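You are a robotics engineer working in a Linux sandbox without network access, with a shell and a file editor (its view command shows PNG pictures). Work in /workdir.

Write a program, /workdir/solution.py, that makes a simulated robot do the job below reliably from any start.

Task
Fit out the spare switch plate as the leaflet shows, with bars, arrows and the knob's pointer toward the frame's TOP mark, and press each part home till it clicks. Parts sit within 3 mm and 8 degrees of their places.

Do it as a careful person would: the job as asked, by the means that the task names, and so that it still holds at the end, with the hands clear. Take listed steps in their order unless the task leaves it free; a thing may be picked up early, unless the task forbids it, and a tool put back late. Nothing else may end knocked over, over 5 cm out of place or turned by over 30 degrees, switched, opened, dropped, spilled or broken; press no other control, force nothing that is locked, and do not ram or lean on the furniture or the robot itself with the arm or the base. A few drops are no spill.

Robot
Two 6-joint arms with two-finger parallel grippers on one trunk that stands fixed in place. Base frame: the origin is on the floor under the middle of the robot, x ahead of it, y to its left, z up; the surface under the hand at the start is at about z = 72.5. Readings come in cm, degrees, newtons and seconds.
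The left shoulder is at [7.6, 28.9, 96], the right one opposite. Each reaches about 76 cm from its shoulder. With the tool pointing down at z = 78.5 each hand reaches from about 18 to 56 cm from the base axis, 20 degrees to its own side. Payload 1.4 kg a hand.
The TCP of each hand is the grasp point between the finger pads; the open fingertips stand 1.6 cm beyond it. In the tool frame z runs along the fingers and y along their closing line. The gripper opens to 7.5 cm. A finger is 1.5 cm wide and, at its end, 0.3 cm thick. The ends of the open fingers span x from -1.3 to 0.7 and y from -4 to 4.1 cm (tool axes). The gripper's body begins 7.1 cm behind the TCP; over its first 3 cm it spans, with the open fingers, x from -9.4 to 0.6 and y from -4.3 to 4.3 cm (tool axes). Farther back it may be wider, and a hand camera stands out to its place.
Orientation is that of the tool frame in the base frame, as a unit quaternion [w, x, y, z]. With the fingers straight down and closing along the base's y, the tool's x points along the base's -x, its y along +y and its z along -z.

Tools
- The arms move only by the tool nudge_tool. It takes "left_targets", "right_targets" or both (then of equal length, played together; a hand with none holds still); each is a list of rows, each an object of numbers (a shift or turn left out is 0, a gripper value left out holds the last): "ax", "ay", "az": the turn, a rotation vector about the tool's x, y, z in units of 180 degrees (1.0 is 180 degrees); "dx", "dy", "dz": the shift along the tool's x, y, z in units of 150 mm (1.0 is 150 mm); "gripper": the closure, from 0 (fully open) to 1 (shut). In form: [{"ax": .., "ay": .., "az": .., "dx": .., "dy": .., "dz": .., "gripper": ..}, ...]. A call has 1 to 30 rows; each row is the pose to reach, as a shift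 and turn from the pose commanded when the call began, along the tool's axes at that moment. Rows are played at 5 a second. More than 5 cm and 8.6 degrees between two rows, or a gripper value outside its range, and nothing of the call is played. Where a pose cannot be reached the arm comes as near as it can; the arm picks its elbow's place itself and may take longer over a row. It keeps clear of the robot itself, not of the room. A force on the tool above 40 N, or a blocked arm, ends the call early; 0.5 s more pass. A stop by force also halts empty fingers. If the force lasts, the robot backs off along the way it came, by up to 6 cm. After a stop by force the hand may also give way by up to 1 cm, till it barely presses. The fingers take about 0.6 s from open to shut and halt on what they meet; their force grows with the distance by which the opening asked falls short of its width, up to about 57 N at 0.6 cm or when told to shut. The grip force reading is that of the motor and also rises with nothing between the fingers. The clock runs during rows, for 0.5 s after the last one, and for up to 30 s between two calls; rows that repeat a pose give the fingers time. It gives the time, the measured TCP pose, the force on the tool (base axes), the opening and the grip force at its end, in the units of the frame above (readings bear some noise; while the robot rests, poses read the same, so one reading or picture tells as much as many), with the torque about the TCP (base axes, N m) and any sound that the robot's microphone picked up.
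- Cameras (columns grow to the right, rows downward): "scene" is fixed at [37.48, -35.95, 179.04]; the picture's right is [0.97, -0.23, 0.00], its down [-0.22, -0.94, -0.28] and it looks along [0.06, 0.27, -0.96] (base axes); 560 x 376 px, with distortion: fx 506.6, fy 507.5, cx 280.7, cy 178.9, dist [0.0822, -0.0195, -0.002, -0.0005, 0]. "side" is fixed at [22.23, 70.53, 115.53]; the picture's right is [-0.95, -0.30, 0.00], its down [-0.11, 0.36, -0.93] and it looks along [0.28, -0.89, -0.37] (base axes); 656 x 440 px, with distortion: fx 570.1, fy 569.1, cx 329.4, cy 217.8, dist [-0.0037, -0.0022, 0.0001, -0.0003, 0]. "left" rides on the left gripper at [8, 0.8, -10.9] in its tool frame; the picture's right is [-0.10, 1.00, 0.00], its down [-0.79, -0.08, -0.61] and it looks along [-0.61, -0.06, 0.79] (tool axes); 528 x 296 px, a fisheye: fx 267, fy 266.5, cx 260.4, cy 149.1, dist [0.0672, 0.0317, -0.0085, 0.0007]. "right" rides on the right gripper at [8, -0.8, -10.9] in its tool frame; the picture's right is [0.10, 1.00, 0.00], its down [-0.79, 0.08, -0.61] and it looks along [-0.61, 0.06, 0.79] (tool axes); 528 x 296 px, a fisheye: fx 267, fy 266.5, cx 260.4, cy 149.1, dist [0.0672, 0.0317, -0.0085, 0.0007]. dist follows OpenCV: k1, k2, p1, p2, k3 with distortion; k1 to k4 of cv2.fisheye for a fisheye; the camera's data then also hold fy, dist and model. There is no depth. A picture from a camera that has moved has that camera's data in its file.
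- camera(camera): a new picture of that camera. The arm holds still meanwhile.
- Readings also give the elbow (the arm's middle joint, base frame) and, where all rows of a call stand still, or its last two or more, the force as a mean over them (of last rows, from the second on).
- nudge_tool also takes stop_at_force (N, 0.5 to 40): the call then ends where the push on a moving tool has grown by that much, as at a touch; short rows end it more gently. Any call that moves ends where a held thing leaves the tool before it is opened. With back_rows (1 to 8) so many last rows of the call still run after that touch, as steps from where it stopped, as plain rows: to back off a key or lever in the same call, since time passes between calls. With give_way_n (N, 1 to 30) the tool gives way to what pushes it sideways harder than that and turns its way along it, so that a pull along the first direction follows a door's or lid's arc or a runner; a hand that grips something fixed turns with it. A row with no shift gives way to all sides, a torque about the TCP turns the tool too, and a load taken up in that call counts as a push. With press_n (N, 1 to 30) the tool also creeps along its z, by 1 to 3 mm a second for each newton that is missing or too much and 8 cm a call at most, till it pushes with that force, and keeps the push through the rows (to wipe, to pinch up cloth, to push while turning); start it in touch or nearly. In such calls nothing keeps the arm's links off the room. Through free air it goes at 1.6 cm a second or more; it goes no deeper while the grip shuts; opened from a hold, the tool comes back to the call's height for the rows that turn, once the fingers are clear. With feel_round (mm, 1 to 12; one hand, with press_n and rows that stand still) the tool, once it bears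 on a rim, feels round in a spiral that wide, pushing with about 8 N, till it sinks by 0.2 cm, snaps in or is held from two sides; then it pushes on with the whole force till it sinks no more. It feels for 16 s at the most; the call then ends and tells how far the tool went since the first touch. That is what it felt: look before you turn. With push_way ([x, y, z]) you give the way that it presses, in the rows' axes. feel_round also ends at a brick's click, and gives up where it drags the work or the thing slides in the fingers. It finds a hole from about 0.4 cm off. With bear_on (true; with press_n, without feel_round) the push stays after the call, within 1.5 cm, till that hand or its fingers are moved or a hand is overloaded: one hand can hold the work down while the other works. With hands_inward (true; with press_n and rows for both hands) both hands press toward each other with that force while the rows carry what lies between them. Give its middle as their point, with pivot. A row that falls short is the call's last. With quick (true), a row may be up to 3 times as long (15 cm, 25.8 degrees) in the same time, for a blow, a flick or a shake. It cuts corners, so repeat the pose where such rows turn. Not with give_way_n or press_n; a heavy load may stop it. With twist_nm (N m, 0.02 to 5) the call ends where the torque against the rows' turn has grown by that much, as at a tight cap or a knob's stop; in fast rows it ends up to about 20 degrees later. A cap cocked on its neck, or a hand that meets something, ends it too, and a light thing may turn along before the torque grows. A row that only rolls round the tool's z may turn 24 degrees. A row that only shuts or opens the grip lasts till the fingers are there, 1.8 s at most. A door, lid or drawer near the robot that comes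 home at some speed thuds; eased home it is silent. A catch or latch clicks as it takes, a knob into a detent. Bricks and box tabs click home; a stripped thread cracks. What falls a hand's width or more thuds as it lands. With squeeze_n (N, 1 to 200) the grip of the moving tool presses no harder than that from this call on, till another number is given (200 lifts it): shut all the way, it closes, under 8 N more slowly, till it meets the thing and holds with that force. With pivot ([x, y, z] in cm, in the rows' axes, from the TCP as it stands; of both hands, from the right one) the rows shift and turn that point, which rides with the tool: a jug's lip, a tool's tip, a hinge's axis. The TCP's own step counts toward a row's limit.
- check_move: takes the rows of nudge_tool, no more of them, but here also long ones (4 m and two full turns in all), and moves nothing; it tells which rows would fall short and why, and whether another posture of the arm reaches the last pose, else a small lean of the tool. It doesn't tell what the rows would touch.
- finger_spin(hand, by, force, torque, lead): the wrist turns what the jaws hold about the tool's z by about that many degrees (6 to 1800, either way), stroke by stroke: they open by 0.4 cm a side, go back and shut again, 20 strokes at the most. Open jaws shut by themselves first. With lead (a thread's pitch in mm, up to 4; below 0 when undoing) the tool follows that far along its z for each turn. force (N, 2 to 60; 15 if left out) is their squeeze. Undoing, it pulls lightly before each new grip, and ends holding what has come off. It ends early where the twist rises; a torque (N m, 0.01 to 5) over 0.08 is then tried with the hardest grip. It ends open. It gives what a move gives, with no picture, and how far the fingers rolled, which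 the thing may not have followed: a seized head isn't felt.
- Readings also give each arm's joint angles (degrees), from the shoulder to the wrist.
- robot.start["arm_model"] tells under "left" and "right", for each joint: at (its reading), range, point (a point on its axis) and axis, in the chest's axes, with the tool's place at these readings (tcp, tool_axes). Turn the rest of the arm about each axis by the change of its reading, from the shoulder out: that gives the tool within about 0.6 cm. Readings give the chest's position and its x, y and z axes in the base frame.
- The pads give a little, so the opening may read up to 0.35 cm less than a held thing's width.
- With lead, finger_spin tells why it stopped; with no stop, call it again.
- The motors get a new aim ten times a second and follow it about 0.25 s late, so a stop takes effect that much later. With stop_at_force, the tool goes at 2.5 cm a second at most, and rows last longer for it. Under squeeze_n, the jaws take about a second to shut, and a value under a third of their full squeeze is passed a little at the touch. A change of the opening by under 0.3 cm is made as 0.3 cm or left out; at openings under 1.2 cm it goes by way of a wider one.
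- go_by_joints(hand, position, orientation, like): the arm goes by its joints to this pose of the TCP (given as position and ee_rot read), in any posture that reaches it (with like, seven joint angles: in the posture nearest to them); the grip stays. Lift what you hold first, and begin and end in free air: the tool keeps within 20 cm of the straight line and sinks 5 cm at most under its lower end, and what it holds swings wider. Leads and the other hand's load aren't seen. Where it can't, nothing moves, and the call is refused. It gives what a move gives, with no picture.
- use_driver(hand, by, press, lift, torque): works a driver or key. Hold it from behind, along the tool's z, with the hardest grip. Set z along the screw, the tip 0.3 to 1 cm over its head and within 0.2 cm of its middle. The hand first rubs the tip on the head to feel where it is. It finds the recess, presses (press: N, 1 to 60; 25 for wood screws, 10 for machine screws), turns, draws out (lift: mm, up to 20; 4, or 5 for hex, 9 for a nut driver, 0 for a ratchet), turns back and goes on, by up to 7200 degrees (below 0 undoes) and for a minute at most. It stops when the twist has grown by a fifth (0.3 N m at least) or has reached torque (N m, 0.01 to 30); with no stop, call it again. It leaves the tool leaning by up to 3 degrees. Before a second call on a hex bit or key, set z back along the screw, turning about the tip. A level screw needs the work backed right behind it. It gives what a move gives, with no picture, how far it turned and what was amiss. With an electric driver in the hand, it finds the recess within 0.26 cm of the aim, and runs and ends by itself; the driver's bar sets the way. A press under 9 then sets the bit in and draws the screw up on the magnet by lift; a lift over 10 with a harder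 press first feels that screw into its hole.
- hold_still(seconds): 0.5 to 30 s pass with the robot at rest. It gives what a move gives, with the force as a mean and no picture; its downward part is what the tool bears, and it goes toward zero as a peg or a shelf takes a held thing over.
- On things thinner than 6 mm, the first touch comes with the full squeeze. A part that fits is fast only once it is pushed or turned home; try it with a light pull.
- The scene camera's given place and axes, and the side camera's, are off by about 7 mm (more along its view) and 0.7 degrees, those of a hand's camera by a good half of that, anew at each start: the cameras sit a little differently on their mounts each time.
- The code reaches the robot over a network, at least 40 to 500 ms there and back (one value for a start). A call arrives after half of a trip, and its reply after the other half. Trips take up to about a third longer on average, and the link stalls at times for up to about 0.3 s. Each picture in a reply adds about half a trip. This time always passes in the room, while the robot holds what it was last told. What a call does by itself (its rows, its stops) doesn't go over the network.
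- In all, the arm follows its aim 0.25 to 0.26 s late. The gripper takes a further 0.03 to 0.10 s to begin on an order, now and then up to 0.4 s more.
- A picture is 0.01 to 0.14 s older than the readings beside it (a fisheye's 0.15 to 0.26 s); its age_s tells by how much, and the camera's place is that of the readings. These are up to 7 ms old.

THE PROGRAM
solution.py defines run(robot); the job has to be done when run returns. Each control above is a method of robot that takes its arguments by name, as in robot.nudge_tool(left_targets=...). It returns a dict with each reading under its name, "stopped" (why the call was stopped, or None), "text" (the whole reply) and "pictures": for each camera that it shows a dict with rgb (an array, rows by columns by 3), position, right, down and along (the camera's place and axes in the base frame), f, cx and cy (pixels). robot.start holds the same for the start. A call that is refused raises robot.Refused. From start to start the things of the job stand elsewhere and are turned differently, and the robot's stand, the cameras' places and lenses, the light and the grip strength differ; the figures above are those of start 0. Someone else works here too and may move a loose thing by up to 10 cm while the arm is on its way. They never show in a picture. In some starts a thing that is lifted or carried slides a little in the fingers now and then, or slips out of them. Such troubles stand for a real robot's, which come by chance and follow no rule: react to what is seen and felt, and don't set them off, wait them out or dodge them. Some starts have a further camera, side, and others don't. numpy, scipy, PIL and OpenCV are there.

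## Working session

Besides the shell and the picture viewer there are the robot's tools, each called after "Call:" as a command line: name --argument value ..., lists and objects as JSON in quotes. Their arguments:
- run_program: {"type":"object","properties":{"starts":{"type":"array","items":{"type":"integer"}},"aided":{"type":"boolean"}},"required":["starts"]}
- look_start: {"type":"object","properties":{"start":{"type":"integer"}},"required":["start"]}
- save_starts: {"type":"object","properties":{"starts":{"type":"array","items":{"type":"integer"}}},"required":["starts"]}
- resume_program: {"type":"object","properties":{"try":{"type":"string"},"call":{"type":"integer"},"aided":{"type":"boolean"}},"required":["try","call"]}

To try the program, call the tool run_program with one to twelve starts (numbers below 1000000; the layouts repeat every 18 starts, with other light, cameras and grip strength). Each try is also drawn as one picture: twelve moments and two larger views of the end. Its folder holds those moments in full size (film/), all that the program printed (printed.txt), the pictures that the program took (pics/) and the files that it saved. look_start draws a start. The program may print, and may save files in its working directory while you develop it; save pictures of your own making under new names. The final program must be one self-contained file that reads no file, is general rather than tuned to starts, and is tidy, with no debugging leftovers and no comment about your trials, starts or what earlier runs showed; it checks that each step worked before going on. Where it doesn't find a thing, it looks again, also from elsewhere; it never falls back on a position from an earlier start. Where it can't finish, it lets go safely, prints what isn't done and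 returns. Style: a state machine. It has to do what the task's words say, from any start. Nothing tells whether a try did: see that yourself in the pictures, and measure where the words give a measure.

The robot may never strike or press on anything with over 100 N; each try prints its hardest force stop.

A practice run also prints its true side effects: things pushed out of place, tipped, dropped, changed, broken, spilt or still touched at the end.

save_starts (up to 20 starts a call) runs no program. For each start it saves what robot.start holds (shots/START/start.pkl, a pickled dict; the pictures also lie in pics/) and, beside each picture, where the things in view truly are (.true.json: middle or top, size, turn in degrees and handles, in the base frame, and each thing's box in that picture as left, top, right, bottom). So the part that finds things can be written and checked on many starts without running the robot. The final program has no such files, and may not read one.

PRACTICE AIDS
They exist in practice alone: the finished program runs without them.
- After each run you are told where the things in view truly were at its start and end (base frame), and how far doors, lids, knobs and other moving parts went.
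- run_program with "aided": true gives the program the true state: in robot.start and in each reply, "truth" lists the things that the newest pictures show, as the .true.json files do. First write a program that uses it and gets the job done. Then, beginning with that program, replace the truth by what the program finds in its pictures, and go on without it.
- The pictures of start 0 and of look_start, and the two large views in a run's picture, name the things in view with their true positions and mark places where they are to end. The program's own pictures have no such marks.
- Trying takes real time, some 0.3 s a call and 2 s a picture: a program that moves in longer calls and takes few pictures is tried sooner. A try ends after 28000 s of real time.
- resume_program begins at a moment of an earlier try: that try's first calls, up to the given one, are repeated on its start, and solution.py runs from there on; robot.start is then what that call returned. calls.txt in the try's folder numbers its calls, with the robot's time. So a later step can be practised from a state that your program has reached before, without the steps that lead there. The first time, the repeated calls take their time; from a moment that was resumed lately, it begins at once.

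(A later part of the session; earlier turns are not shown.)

```bash
cd /workdir && cat src/p6.py
```

```text
# ---------------------------------------------------------------- what stands where

DOWN = turn('y', 180)
PARKED = [np.array([58.0, 0, 103, 74, 0, 0]), np.array([90.0, 0, 103, 74, 0, 0])]
SEATED = sigmas(0.04, 0.04, 0.04, 0.3, 0.3, 0.4)
STEADY, IN_GRIP, SLIPPED = (0.08, 0.08, 0.08, 1, 1, 1), (0.2, 0.1, 0.2, 1.2, 1.2, 1.2), (0.5, 0.15, 0.5, 2, 10, 2)
IN_LINE, LOOSE = sigmas(0.02, 0.02, 0.4, 1.5, 1.5, 3), sigmas(0.15, 0.15, 0.4, 3, 3, 3)
PRESS = (5, 11, 16, 20, 24, 27, 30, 33)
Held = collections.namedtuple('Held', 'arm name T width')


def clear_of_stand(T):
    """Whether the gripper keeps away from the shelf that the robot stands on."""
    corners = xf(T, HAND.corners)
    return ((corners[..., 0] > 18) | (corners[..., 2] > 97)).all(-1)


def share_found(bodies):
    """The share of the bodies' edges that a fit has found; a few edges count for little."""
    return sum(body.match * body.points for body in bodies) / (sum(body.points for body in bodies) + 5)


class Bench:
    """The robot's two arms, and the poses of the things as its cameras last showed them."""

    def __init__(self, robot):
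        self.robot, self.rig = robot, Rig()
        self.arms = {hand: Arm(robot, self.rig, hand) for hand in SHOULDERS}
        self.things, self.seated, self.refuted, self.table_colours = {}, [], [], {}
        self.held, self.scene_error = None, np.eye(4)

    def relief(self, *but):
        return Relief([(SHAPES[name], T) for name, T in self.things.items() if name not in but])

    def middle(self, name):
        return xf(self.things[name], SHAPES[name].centre)

    # moving through free air

    def route(self, arm, q):
        """Dense postures to a posture: up, over the things by the joints, and down."""
        poses, relief = self.rig.tool(arm.hand, np.linspace(arm.aim, q, 80)), self.relief()
        gap = np.minimum(relief.tool_gap(poses, 7.5, 1.5), relief.tool_gap(poses, 2.5, 1.5))
        if self.held and self.held.arm is arm:
            gap = np.minimum(gap, relief.gap(xf(poses @ self.held.T, thinned(SHAPES[self.held.name].edge, 0.5)), 1.5))
        steps = np.arange(len(poses))
        lift = np.max(1.3 - gap - 0.1 * np.maximum(np.abs(steps - steps[:, None]) - 8, 0), axis=1, initial=0)
        over = pose(p=lift[:, None] * UP) @ poses
        return np.vstack([arm.straight(poses[0], over[0]), self.rig.joints(arm.hand, over), arm.straight(over[-1], poses[-1])])

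    def go(self, arm, q, opening=None):
        path = paced(arm.hand, self.route(arm, q), 2.2 if self.held else 3.0, 7.5)
        arm.play(np.vstack([path, q, q]), opening)

    def park(self, arm, k=0):
        q = PARKED[k] * [np.sign(SHOULDERS[arm.hand][1]), 1, 1, 1, 1, 1]
        if np.abs(q - arm.aim).max() > 5:
            self.go(arm, q)

    def travel(self, arm, q, opening=None):
        """Takes an arm to a posture, after the other arm has made way."""
        for other in self.arms.values():
            if other is not arm and other.aim[0] * np.sign(SHOULDERS[other.hand][1]) < 45:
                self.park(other)
        self.go(arm, q, opening)

    def viewpoint(self, point, arms, distance=19.0, heading=None, steepness=60):
        """The arm and the posture from which a hand camera has the best view of a point."""
        yaw, pitch, offset, away = np.array(list(itertools.product(range(-135, 136, 15), range(-30, 51, 10), (0, 8),
                                                                   distance + np.arange(0, 40, 3)))).T
        options, relief = [], self.relief()
        for arm in arms:
            tools = turn('z', yaw) @ turn('y', -pitch) @ DOWN
            cameras = tools @ self.rig.errors(arm.hand)[2]
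            sight = (cameras @ turn('x', offset))[:, :3, 2]
            tools[:, :3, 3] = point - sight * away[:, None] - cameras[:, :3, 3]
            q = self.rig.joints(arm.hand, tools)
            cost = away + 0.15 * np.abs(np.degrees(np.arcsin(-sight[:, 2])) - steepness) + 0.01 * np.abs(q - arm.aim).sum(1)
            if heading is not None:
                cost += 0.2 * np.abs(yaw - heading)
            good = np.flatnonzero((leeway(q) > 6) & clear_of_stand(tools) & (tools[:, 2, 3] > TABLE + 6.5))
            good = good[relief.tool_gap(tools[good], 7.5, 1.5) > 2]
            options += [(cost[k], arm, q[k]) for k in good]
        if not options:
            raise Trouble('no hand camera can see the place')
        return min(options, key=lambda option: option[0])[1:]

    def fingertips(self, name, along):
        """The arm, the tool's pose and its point of touch that are best for pressing a part into its seat, so far along its x."""
        fit, seat = FITS[name], seat_of(name, self.things)
        yaw, pitch = np.array([(yaw, pitch) for yaw in range(0, 360, 10) if min(yaw % 180, -yaw % 180) <= fit.skew
                               for pitch in (-32, -24, -16, -8, 8, 16, 24, 32, 40)]).T
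        touches = np.c_[np.where(pitch > 0, 0.65, -0.55), 0 * pitch, np.full(len(pitch), TIP)]
        tools = seat @ shift(along, 0, fit.face) @ turn('z', yaw) @ turn('y', -pitch) @ DOWN @ pose(p=-touches)
        relief = Relief([(SHAPES[other], T) for other, T in {**self.things, name: seat}.items()])
        gaps, options = relief.tool_gap(shift(z=0.5) @ tools, fit.opening, 0.4), []
        for arm, k in itertools.product(self.arms.values(), np.flatnonzero((gaps > 0.2) & clear_of_stand(tools))):
            q = self.rig.joints(arm.hand, tools[k])
            aim = pushing(arm.hand, q, touches[k], -30 * UP)
            slack = leeway(np.array([q, aim, self.rig.joints(arm.hand, shift(z=4) @ tools[k])])).min()
            cost = (pitch[k] / 25) ** 2 + np.abs(aim - q)[3:].sum() / 15 + max(16 - slack, 0) ** 2 / 40 + 5 * max(0.45 - gaps[k], 0)
            options += [(cost + 0.01 * np.abs(q - arm.aim).sum(), arm, tools[k], touches[k])] * int(slack > 3)
        if not options:
            raise Trouble('no hand can press there')
        return min(options, key=lambda option: option[0])[1:]

    # looking

    def picture(self, camera):
        """A picture is older than the readings, so the arm that bears the camera first comes to rest."""
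        self.arms.get(camera, self.arms['left']).rest()
        return View(self.robot.camera(camera=camera)['pictures'][camera])

    def sort_colours(self, camera, view):
        if camera not in self.table_colours:
            self.table_colours[camera] = view.table_colour()
        view.sort_colours(self.table_colours[camera])

    def scene_view(self):
        view = self.picture('scene')
        view.T = view.T @ self.scene_error
        for hand, arm in self.arms.items():
            for shape, T in gripper(arm.tool, 7.5) + list(zip(LINKS, links(hand, arm.q))):
                view.hidden |= view.outline(shape, T, 8)
        self.sort_colours('scene', view)
        return view

    def level_scene(self, view):
        """Corrects the scene camera's pose by the things that lie flat in its picture."""
        given = view.T
        bodies = {name: Body(SHAPES[name], T, ON_TABLE) for name, T in self.things.items()}
        fit(view, list(bodies.values()), sigmas(0.5, 0.5, 1.0, 0.5, 0.5, 0.5), (2.5, 2, 1.5, 1.5))
        self.scene_error = self.scene_error @ inv(given) @ view.T
        self.things.update({name: body.T for name, body in bodies.items()})

    def recheck(self, view):
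        """Forgets the loose things that the scene camera plainly shows to be gone."""
        for name in set(self.things) - {'frame', *self.seated}:
            shape, T = SHAPES[name], self.things[name]
            if view.shows(view.pixels(xf(T, shape.corners)), 8).all():
                find = best_turn(view, Body(shape, T, ON_TABLE), backdrop(view, self.things, name)[0])
                LOG.append(('recheck', name, round(float(find.merit), 2), round(float(apart(T, find.body.T)[0]), 2)))
                if find.merit < STILL_THERE or apart(T, find.body.T)[0] > 1:
                    del self.things[name]

    def hand_view(self, arm):
        """A picture of a hand camera, at the pose that the rig expects, with the gripper masked."""
        view = self.picture(arm.hand)
        self.rig.move_on(arm.hand, arm.q)
        view.T, _, view.prior = self.rig.expect(functools.partial(self.rig.camera, arm.hand, arm.q))
        for shape, T in fingers(arm.tool, arm.opening):
            view.hidden |= view.outline(shape, T, 3)
        view.hidden[int(0.79 * view.size[1]):] = 1
        self.sort_colours(arm.hand, view)
        return view

    def anchors(self, but=None):
        """The frame and what sits in it."""
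        return [Body(SHAPES[name], self.things[name], None if name == 'frame' else SEATED)
                for name in ['frame'] + self.seated if name != but]

    def refine(self, arm, view, bodies, guess):
        """Fits the hand camera and the bodies together; the rig learns from it if their edges were found."""
        information = fit(view, bodies, view.prior, (3, 2, 1.5), guess)
        good = share_found(bodies) > 0.5
        if good:
            self.rig.learn(functools.partial(self.rig.camera, arm.hand, arm.q), view.T, information)
        return good

    def bearing(self, arm, view, anchors, others=()):
        """The share of the anchors' edges that can be found in a hand camera's picture, and the camera's pose for that."""
        expected, guess, tries = view.T, None, []
        while len(tries) < 4:
            fit(view, anchors + list(others), view.prior, (4, 3, 2, 1.5), guess)
            tries.append((share_found(anchors), view.T))
            view.T = expected
            if tries[-1][0] > 0.78:
                break
            if len(tries) > 1 and max(match for match, _ in tries) < 0.5:
                self.rig.doubt(arm.hand)
                view.prior = self.rig.expect(functools.partial(self.rig.camera, arm.hand, arm.q))[2]
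            guess = inv(seek(view, anchors, list(others), expected, view.prior / 1.5)) @ expected
        LOG.append(('bearing', [round(float(t[0]), 2) for t in tries], sum(b.points for b in anchors)))
        return max(tries, key=lambda entry: entry[0])

    def measure_mount(self, arm):
        """Finds how the hand camera sits on the tool, from the outline of the fingers."""
        def model(x):
            return self.rig.errors(arm.hand, x)[2]

        for opening, reaches in ((7.5, (14, 10, 6, 4, 3, 2, 2)), (2.0, (7, 5, 3, 2, 2)), (4.5, (5, 3, 2, 2))):
            arm.grip(opening)
            view = self.picture(arm.hand)
            view.T, _, prior = self.rig.expect(model)
            body = Body(FingerOutline(arm.opening), np.eye(4))
            information = fit(view, [body], prior, reaches)
            if body.match > 0.5:
                self.rig.learn(model, view.T, information)

    def sight_frame(self, arm, heading, steepness):
        """Looks at the frame, to learn the arm's errors. Tells whether it was seen."""
        frame = self.things['frame']
        self.travel(*self.viewpoint(frame[:3, 3] + FRAME_TOP * UP, [arm], 22.0, heading, steepness), 7.5)
        view = self.hand_view(arm)
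        match, camera = self.bearing(arm, view, self.anchors())
        return match > 0.68 and self.refine(arm, view, self.anchors(), camera)

    def observe(self, arm, name, afresh):
        """Measures a loose thing, where it is taken to be, with a hand camera. Tells whether it is there.

        Afresh, it may also lie on another side or prove to be one of the things that look like it.
        """
        view, body, middle = self.hand_view(arm), Body(SHAPES[name], self.things[name], ON_TABLE), self.middle(name)
        others, odds = backdrop(view, self.things, name)
        options = [(name, best_fit(view, body, others, odds, sigmas(0.5, 0.5, 0.003, 0.02, 0.02, 18 / body.shape.radius)))]
        if afresh:
            group = next(group for group in SEARCH_ORDER if name in group)
            options += [(other, identify(view, other, middle[:2], self.things, others, odds, True))
                        for other in group if other not in self.seated]
        found, find = max((option for option in options if option[0] == name or option[1].merit > FOUND), key=lambda option: option[1].merit)
        LOG.append(('observe', name, [(o[0], round(float(o[1].merit), 2), round(float(o[1].body.match), 2)) for o in options]))
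        del self.things[name]
        if find.merit > STILL_THERE or find.body.match > 0.8:
            self.measure_around(arm, view, found, find)
        else:
            self.refuted.append(middle)
        return name in self.things

    def measure_around(self, arm, view, name, find):
        """Fits a found thing together with those round it that are where they should be."""
        expected, view.T = view.T, find.camera
        bodies = {other: Body(SHAPES[other], T, ON_TABLE) for other, T in self.things.items()
                  if other != name and np.linalg.norm(self.middle(other) - xf(find.body.T, find.body.shape.centre)) < 9 + SHAPES[other].radius}
        fit(view, [Body(find.body.shape, find.body.T, measured=False), *bodies.values()], None, (6, 4, 2.5, 1.5))
        for other, body in bodies.items():
            body.measured = body.match > 0.7 and body.points > 30
        LOG.append(('around', [(o, round(float(b.match), 2), b.points) for o, b in bodies.items()]))
        bodies[name], view.T = find.body, expected
        self.refine(arm, view, list(bodies.values()), find.camera)
        LOG.append(('camera', werr(expected, view.T)))
        correction = self.rig.camera(arm.hand, arm.q) @ inv(view.T)
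        self.things.update({other: correction @ body.T for other, body in bodies.items()
                            if body.measured and other not in ['frame', *self.seated]})

    def align_with(self, arm, name):
        """Learns the arm's errors from a loose thing that has just been measured."""
        bodies = [Body(SHAPES[other], T, measured=other == name) for other, T in self.things.items()]
        self.refine(arm, self.hand_view(arm), bodies, None)

    def held_body(self, spread):
        """The held thing as a body that a fit may move. A picture tells little of how far away a small one is."""
        arm, name, T, _ = self.held
        prior = sigmas(*np.multiply(spread, (1, 1, 0.2 if name in CAPS else 1, 1, 1, 1)))
        return Body(SHAPES[name], arm.tool @ T, prior, arm.tool @ shift(z=1) @ turn('y', -33), held=True)

    def measure_held(self):
        """Measures how the held thing sits in the fingers. Gives how far it has moved there, or None if it is not seen."""
        arm, name, before, _ = self.held
        view, shape = self.hand_view(arm), SHAPES[name]
        finds = [best_fit(view, body, [], view.odds, body.prior) for body in map(self.held_body, (IN_GRIP, SLIPPED))]
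        find = finds[int(finds[1].merit > finds[0].merit + 0.12)]
        LOG.append(('held', [round(float(t[0]), 2) for t in finds], between(arm.tool, find.body.T @ inv(before)) * [1, 1, 1, 57.3, 57.3, 57.3], arm.opening))
        if find.merit < STILL_THERE and find.body.match < OUTLINED:
            return None
        self.held = self.held._replace(T=inv(arm.tool) @ find.body.T)
        return np.linalg.norm(xf(self.held.T, shape.corners) - xf(before, shape.corners), axis=1).mean()

    def watch(self, arm):
        """Measures the held thing and the frame against each other. Tells whether both were seen."""
        view, anchors, shape = self.hand_view(arm), self.anchors(), SHAPES[self.held.name]
        match, camera = self.bearing(arm, view, anchors, [Body(shape, arm.tool @ self.held.T, held=True, measured=False)])
        body = self.held_body(STEADY)
        good = match > 0.55 and self.refine(arm, view, [body] + anchors, camera)
        if good:
            self.held = self.held._replace(T=self.rig.errors(arm.hand)[2] @ inv(view.T) @ body.T)
        LOG.append(('watch', good, round(float(body.match), 2), body.points, [(round(float(b.match), 2), b.points) for b in anchors if b.points]))
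        return good and body.match > OUTLINED

    def inspect(self, arm, name):
        """Measures a part that has been let go in its place, against the frame. Tells whether it is there."""
        view, anchors, shape = self.hand_view(arm), self.anchors(name), SHAPES[name]
        expected, (match, view.T) = view.T, self.bearing(arm, view, anchors, [Body(shape, self.things[name], measured=False)])
        *_, height, _, _, yaw = off_seat(name, self.things, self.things[name])
        in_line = seat_of(name, self.things) @ twist(np.array([0, 0, np.clip(height, 0, FITS[name].caught), 0, 0, yaw]))
        finds = [best_fit(view, Body(shape, T, prior), anchors, view.odds, prior) for T, prior in ((in_line, IN_LINE), (self.things[name], LOOSE))]
        find = finds[int(finds[1].merit > finds[0].merit + 0.12)]
        LOG.append(('in line or loose', [(round(float(f.merit), 2), round(float(f.body.match), 2)) for f in finds], *[off_seat(name, self.things, f.body.T) * [1, 1, 1, 57.3, 57.3, 57.3] for f in finds]))
        view.T = expected
        there = match > 0.55 and self.refine(arm, view, [find.body] + anchors, find.camera)
        there &= find.merit > STILL_THERE or find.body.match > 0.6
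        LOG.append(('inspect', name, round(float(find.merit), 2), round(float(find.body.match), 2), find.body.points, off_seat(name, self.things, find.body.T) * [1, 1, 1, 57.3, 57.3, 57.3]))
        if there:
            self.things[name] = find.body.T
        return there
```

```bash
cd /workdir && cat src/p7.py
```

```text
# ---------------------------------------------------------------- the job

class Job:
    """The state machine. Each state is a method that gives the next one."""
    PATIENCE = 20

    def __init__(self, robot):
        self.bench = Bench(robot)
        self.rig, self.things = self.bench.rig, self.bench.things
        self.name = self.arm = self.plan = self.way = None
        self.counts, self.shunned, self.silent = collections.Counter(), [], []
        self.troubles = Trouble, robot.Refused, np.linalg.LinAlgError

    def run(self, state):
        while state:
            self.counts[state.__name__] += 1
            try:
                state = state() if self.counts[state.__name__] <= self.PATIENCE else self.finish()
            except self.troubles as trouble:
                print(f'{self.name or "setting up"}: {trouble}')
                state = self.recover

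    def find_all(self, parking):
        for arm in self.bench.arms.values():
            self.bench.park(arm, parking)
        view = self.bench.scene_view()
        self.bench.recheck(view)
        locate(view, self.things, WORK_AREA, self.name is not None, self.bench.refuted)
        return view

    def lies_on_table(self):
        return xf(self.things[self.name], SHAPES[self.name].corners)[:, 2].min() < TABLE + 0.4

    def approach(self, tool):
        """Hovers over a pose at the part and looks again. Gives that pose as corrected, or None if the part has been moved."""
        before = self.things[self.name]
        self.bench.travel(self.arm, self.rig.joints(self.arm.hand, shift(z=4.5) @ tool), 7.5)
        self.arm.settle(self.arm.aimed, np.inf)
        if self.bench.observe(self.arm, self.name, False) and np.less(apart(before, self.things[self.name]), (1.0, 8)).all():
            return self.things[self.name] @ inv(before) @ tool
        return None

    def let_go(self, play):
        arm, name, T, width = self.bench.held
        arm.relax()
        self.things[name], self.bench.held = arm.tool @ T, None
        arm.grip(max(width + play, 1.3))
        arm.line(shift(z=4.5) @ arm.aimed, step=1.2)

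    def set_out(self, may_seat):
        """Takes the held part to above its seat, or else to above a place on the table."""
        arm, _, T, width = self.bench.held
        self.way = self.plan.destination(arm.hand, inv(T), width, may_seat)
        if not len(self.way):
            raise Trouble('it can be put down nowhere')
        self.bench.travel(arm, self.rig.joints(arm.hand, shift(z=2.0) @ self.way[0] @ inv(T)))

    def hover(self, T):
        """Steers the held part to a pose above its seat. Tells whether both were seen there."""
        self.bench.watch(self.arm)
        self.arm.settle(T @ inv(self.bench.held.T))
        return self.bench.watch(self.arm)

    def offset(self):
        """Where the held part is seen to be, from its seat."""
        self.bench.watch(self.arm)
        LOG.append(('seen', off_seat(self.name, self.things, self.arm.tool @ self.bench.held.T) * [1, 1, 1, 57.3, 57.3, 57.3], self.arm.reply[self.arm.hand + '_contact_force']))
        return off_seat(self.name, self.things, self.arm.tool @ self.bench.held.T)[:3]

    def misplaced(self):
        """Whether the part, as last seen, is beside its seat or askew in it."""
        off = off_seat(self.name, self.things, self.things[self.name])
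        tilt, yaw, height = np.degrees(np.hypot(*off[3:5])), np.degrees(abs(off[5])), max(off[2], 0)
        highest = 0.47 if self.name == 'cover' else FITS[self.name].caught + 0.3
        return np.hypot(*off[:2]) > 0.3 + 0.1 * height or tilt > 7 + 5 * height or yaw > 6 or height > highest

    # the states

    def calibrate(self):
        """Finds the things, and learns the errors of both arms from the frame."""
        bench = self.bench
        for arm in bench.arms.values():
            bench.measure_mount(arm)
        view = self.find_all(1 - self.counts['calibrate'] % 2)
        if 'frame' not in self.things:
            raise Trouble('the frame is not to be seen')
        bench.level_scene(view)
        for hand, arm in bench.arms.items():
            side = np.sign(SHOULDERS[hand][1])
            if sum(bench.sight_frame(arm, side * heading, steep) for heading, steep in ((-80, 50), (-20, 60), (30, 70), (-40, 35))) < 2:
                del self.things['frame']
                raise Trouble(f'the {hand} camera does not find the frame')
        return self.choose

    def choose(self):
        """Takes the leaflet's next part."""
        self.name = next((name for name in LEAFLET if name not in self.bench.seated), None)
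        self.counts, self.shunned, self.bench.refuted = collections.Counter(), [], []
        return self.survey if self.name else self.finish

    def survey(self):
        """Looks over the table, and searches for whatever is no longer where it was."""
        self.bench.recheck(self.bench.scene_view())
        if set(THINGS) - set(self.things):
            self.find_all(0)
        if self.name not in self.things:
            self.find_all(1)
        return self.look if self.name in self.things else self.sweep

    def sweep(self):
        """Searches the table with the hand cameras, and last the part's seat if it has been there."""
        bench = self.bench
        for y, x in [(y, x) for k, y in enumerate(range(-45, 46, 18)) for x in (28, 48, 68)[::(-1) ** k]]:
            arm, q = bench.viewpoint(np.array([x, y, TABLE]), bench.arms.values(), 27.0)
            bench.travel(arm, q, 7.5)
            locate(bench.hand_view(arm), self.things, (x - 12, x + 12, y - 11, y + 11), True, bench.refuted)
            if self.name in self.things:
                return self.look
        bench.refuted = []
        if not self.counts['insert']:
            raise Trouble('it is not to be found')
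        self.things[self.name] = seat_of(self.name, self.things)
        return self.check

    def look(self):
        """Measures the part from close by."""
        steepness = (75, 60, 45)[self.counts['survey'] % 3]
        arm, q = self.bench.viewpoint(self.bench.middle(self.name), self.bench.arms.values(), steepness=steepness)
        self.bench.travel(arm, q, 7.5)
        if self.bench.observe(arm, self.name, True):
            return self.grasp
        return self.sweep if self.counts['survey'] % 3 == 0 else self.survey

    def grasp(self):
        """Takes the part in the grip that leads best to its seat."""
        bench, name = self.bench, self.name
        self.plan = Plan(self.rig, name, self.things, self.shunned)
        pick = self.plan.first_grip(self.things[name])
        if (pick is None or self.counts['misses'] > 2) and name != 'cover' and self.lies_on_table():
            return self.fetch
        if pick is None:
            raise Trouble('no hand can take it')
        arm = self.arm = bench.arms[pick.hand]
        LOG.append(('pick', pick.hand, pick.width, self.rig.joints(pick.hand, pick.tool), xf(pick.grip, (0, 0, TIP)), pick.grip[:3, 2]))
        self.shunned.append((pick.hand, pick.tool))
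        self.counts['misses'] += 1
        tool = self.approach(pick.tool)
        if tool is None:
            return self.look if name in self.things else self.survey
        arm.grip(pick.width + Plan.PLAY + 0.3)
        arm.settle(tool, 0.2 if name in CAPS else 0.35)
        if kind(name) in ('cover', 'rocker'):
            bench.align_with(arm, name)
            if apart(tool, arm.tool)[0] > 0.2:
                arm.settle(tool, 0.2)
        miss = (inv(arm.tool) @ tool)[:3, 3]
        if np.linalg.norm(miss) > 0.6:
            raise Trouble('the fingers do not get round it')
        arm.grip(pick.width - 0.8 if pick.width > 2 else 0)
        LOG.append(('gripped', miss, arm.opening))
        if not -0.45 < arm.opening - pick.width < 0.3:
            arm.grip(max(arm.opening, pick.width) + Plan.PLAY)
            raise Trouble('the fingers did not shut on it as they should')
        arm.grip(0)
        del self.things[name]
        for each in bench.arms.values():
            each.clicks = 0
        bench.held = Held(arm, name, pose(p=miss * (1, 0, 1)) @ inv(pick.grip), arm.opening)
        arm.line(shift(z=4.5) @ arm.aimed, step=1.0)
        self.shunned.pop()
        self.counts['misses'] = self.counts['with this grip'] = 0
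        return self.carry

    def fetch(self):
        """Draws a part that cannot be taken where it lies to a better place."""
        drag, self.counts['misses'] = self.plan.drag(self.things[self.name]), 0
        if drag is None:
            raise Trouble('no hand can reach it')
        hand, tool, way = drag
        arm = self.arm = self.bench.arms[hand]
        LOG.append(('drag', hand, self.rig.joints(hand, tool), way))
        tool = self.approach(tool)
        if tool is not None:
            arm.grip(0)
            arm.settle(shift(z=1.2) @ tool)
            arm.line(tool, step=0.5)
            postures = paced(hand, arm.straight(tool, pose(p=way) @ tool), 0.7, 3)
            aims = [pushing(hand, q, TIP * UP, -2.5 * UP) for q in [arm.aim, *postures]]
            arm.play(np.vstack([np.linspace(arm.aim, aims[0], 6), aims]), lag=np.inf)
            LOG.append(('dragged', (arm.tool - tool)[:3, 3], arm.reply[hand + '_contact_force']))
            self.things[self.name] = shift(*(arm.tool - tool)[:2, 3]) @ self.things[self.name]
            arm.line(shift(z=4.5) @ arm.tool, step=1.0)
        return self.look if self.name in self.things else self.survey

    def carry(self):
        """Sees how the part sits in the fingers, and takes it to its seat or to where it is to be gripped anew."""
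        self.counts['with this grip'] += 1
        self.set_out(self.bench.measure_held() is not None and self.counts['with this grip'] <= 5)
        if (self.bench.measure_held() or 0) > 0.4:
            return self.carry
        return self.set_down if len(self.way) == 1 else self.gauge if self.name in CAPS else self.insert

    def set_down(self):
        """Puts the part on the table."""
        tool, shape = self.way[0] @ inv(self.bench.held.T), SHAPES[self.name]
        self.arm.line(shift(z=0.8) @ tool, step=1.0)
        self.arm.line(shift(z=-0.6) @ tool, step=0.4)
        self.let_go(Plan.PLAY)
        self.things[self.name] = at_rest(shape, self.things[self.name])
        return self.look

    def gauge(self):
        """Rests a small part on the rim of its seat, to feel how far from the camera it sits in the fingers."""
        bench, arm, level = self.bench, self.arm, pose(self.way[-1, :3, :3], self.way[0, :3, 3])
        if not self.hover(level):
            return self.carry
        arm.line(shift(z=-2.5) @ level @ inv(bench.held.T), step=0.4)
        error = self.offset()[2] - FITS[self.name].rim
        sight = bench.held.T[:3, 3] - self.rig.errors(arm.hand)[2][:3, 3]
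        bench.held = bench.held._replace(T=pose(p=-sight * np.clip(error, -0.5, 0.5) / (arm.tool[2, :3] @ sight)) @ bench.held.T)
        arm.line(level @ inv(bench.held.T), self.way[0] @ inv(bench.held.T), step=1.0)
        return self.insert

    def insert(self):
        """Steers the part over its seat, and slides it in."""
        bench, arm = self.bench, self.arm
        if not self.hover(self.way[0]):
            return self.carry
        LOG.append(('hover', between(self.way[0], arm.tool @ bench.held.T) * [1, 1, 1, 57.3, 57.3, 57.3]))
        arm.line(self.way[1] @ inv(bench.held.T), step=0.35)
        LOG.append(('on', off_seat(self.name, self.things, arm.tool @ bench.held.T) * [1, 1, 1, 57.3, 57.3, 57.3], arm.reply[arm.hand + '_contact_force']))
        arm.line(*self.way[2:] @ inv(bench.held.T), step=0.35 if len(self.way) < 5 else 0.7)
        x, y, z = self.offset()
        if z < FITS[self.name].caught and np.hypot(x, y) < 0.7:
            self.let_go(0.6)
            self.counts['presses'] = 0
            return self.check if arm.clicks else self.press
        self.shunned.append((arm.hand, self.way[-1] @ inv(bench.held.T)))
        self.plan = Plan(self.rig, self.name, self.things, self.shunned)
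        arm.line(shift(z=2.5) @ arm.tool, step=0.8)
        return self.carry

    def press(self):
        """Presses the part home with the fingertips; the long cover at one place after another."""
        bench, name, fit = self.bench, self.name, FITS[self.name]
        self.counts['presses'] += 1
        arm, tool, touch = bench.fingertips(name, (6, 0, -6)[self.counts['presses'] % 3] * (name == 'cover'))
        self.arm = arm
        LOG.append(('tips', arm.hand, self.rig.joints(arm.hand, tool)))
        bench.travel(arm, self.rig.joints(arm.hand, shift(z=4.0) @ tool), max(fit.opening, 4.5))
        if not (bench.inspect(arm, name) or self.counts['check']) or self.misplaced():
            return self.check
        arm.grip(fit.opening)
        arm.line(shift(z=-0.3) @ tool, step=0.8)
        arm.press(touch, PRESS)
        arm.line(shift(z=4.0) @ tool, step=1.2)
        return self.check

    def check(self):
        """Sees whether the part has clicked and sits in its place."""
        bench, name = self.bench, self.name
        self.arm.grip(7.5)
        seen = bench.inspect(self.arm, name)
        for steepness in (80, 50):
            if not seen or self.misplaced():
                self.arm, q = bench.viewpoint(bench.middle(name), bench.arms.values(), 17.0, steepness=steepness)
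                bench.travel(self.arm, q, 7.5)
                seen |= bench.inspect(self.arm, name)
        if not seen:
            del self.things[name]
            return self.survey
        if self.misplaced():
            return self.grasp
        clicked, presses = any(arm.clicks for arm in bench.arms.values()), self.counts['presses']
        height = off_seat(name, self.things, self.things[name])[2]
        if height < 0.25 + 0.05 * presses * clicked and (clicked or presses > 5):
            self.things[name] = seat_of(name, self.things)
            bench.seated.append(name)
            self.silent += [name] * (not clicked)
            return self.choose
        perched = height > 0.3 and not clicked and presses > 0
        return self.grasp if perched and presses % 3 == 0 else self.press

    def recover(self):
        """Gets clear after a step that failed."""
        bench = self.bench
        if bench.held:
            bench.held.arm.grip(0)
            if bench.held.arm.opening < 0.2:
                bench.held = None
        for arm in bench.arms.values():
            if arm.tool[2, 3] < TABLE + 9:
                arm.line(shift(z=4.0) @ arm.aimed, step=1.0)
        if bench.held or not self.name:
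            return self.carry if bench.held else self.calibrate
        at_seat = self.name in self.things and not self.misplaced()
        return self.check if at_seat else self.survey

    def finish(self):
        """Puts down whatever is held, takes the hands clear, and tells what is not done."""
        with contextlib.suppress(*self.troubles):
            if self.bench.held:
                self.set_out(False)
                self.set_down()
        for arm in self.bench.arms.values():
            with contextlib.suppress(*self.troubles):
                arm.grip(7.5)
                self.bench.park(arm)
        left = [name for name in LEAFLET if name not in self.bench.seated]
        if self.silent:
            print('In place, but not heard to click: ' + ', '.join(self.silent))
        if left:
            print('Not fitted: ' + ', '.join(left))
        if not left + self.silent:
            print('The switch plate is fitted out.')


def run(robot):
    job = Job(robot)
    job.run(job.calibrate)
```

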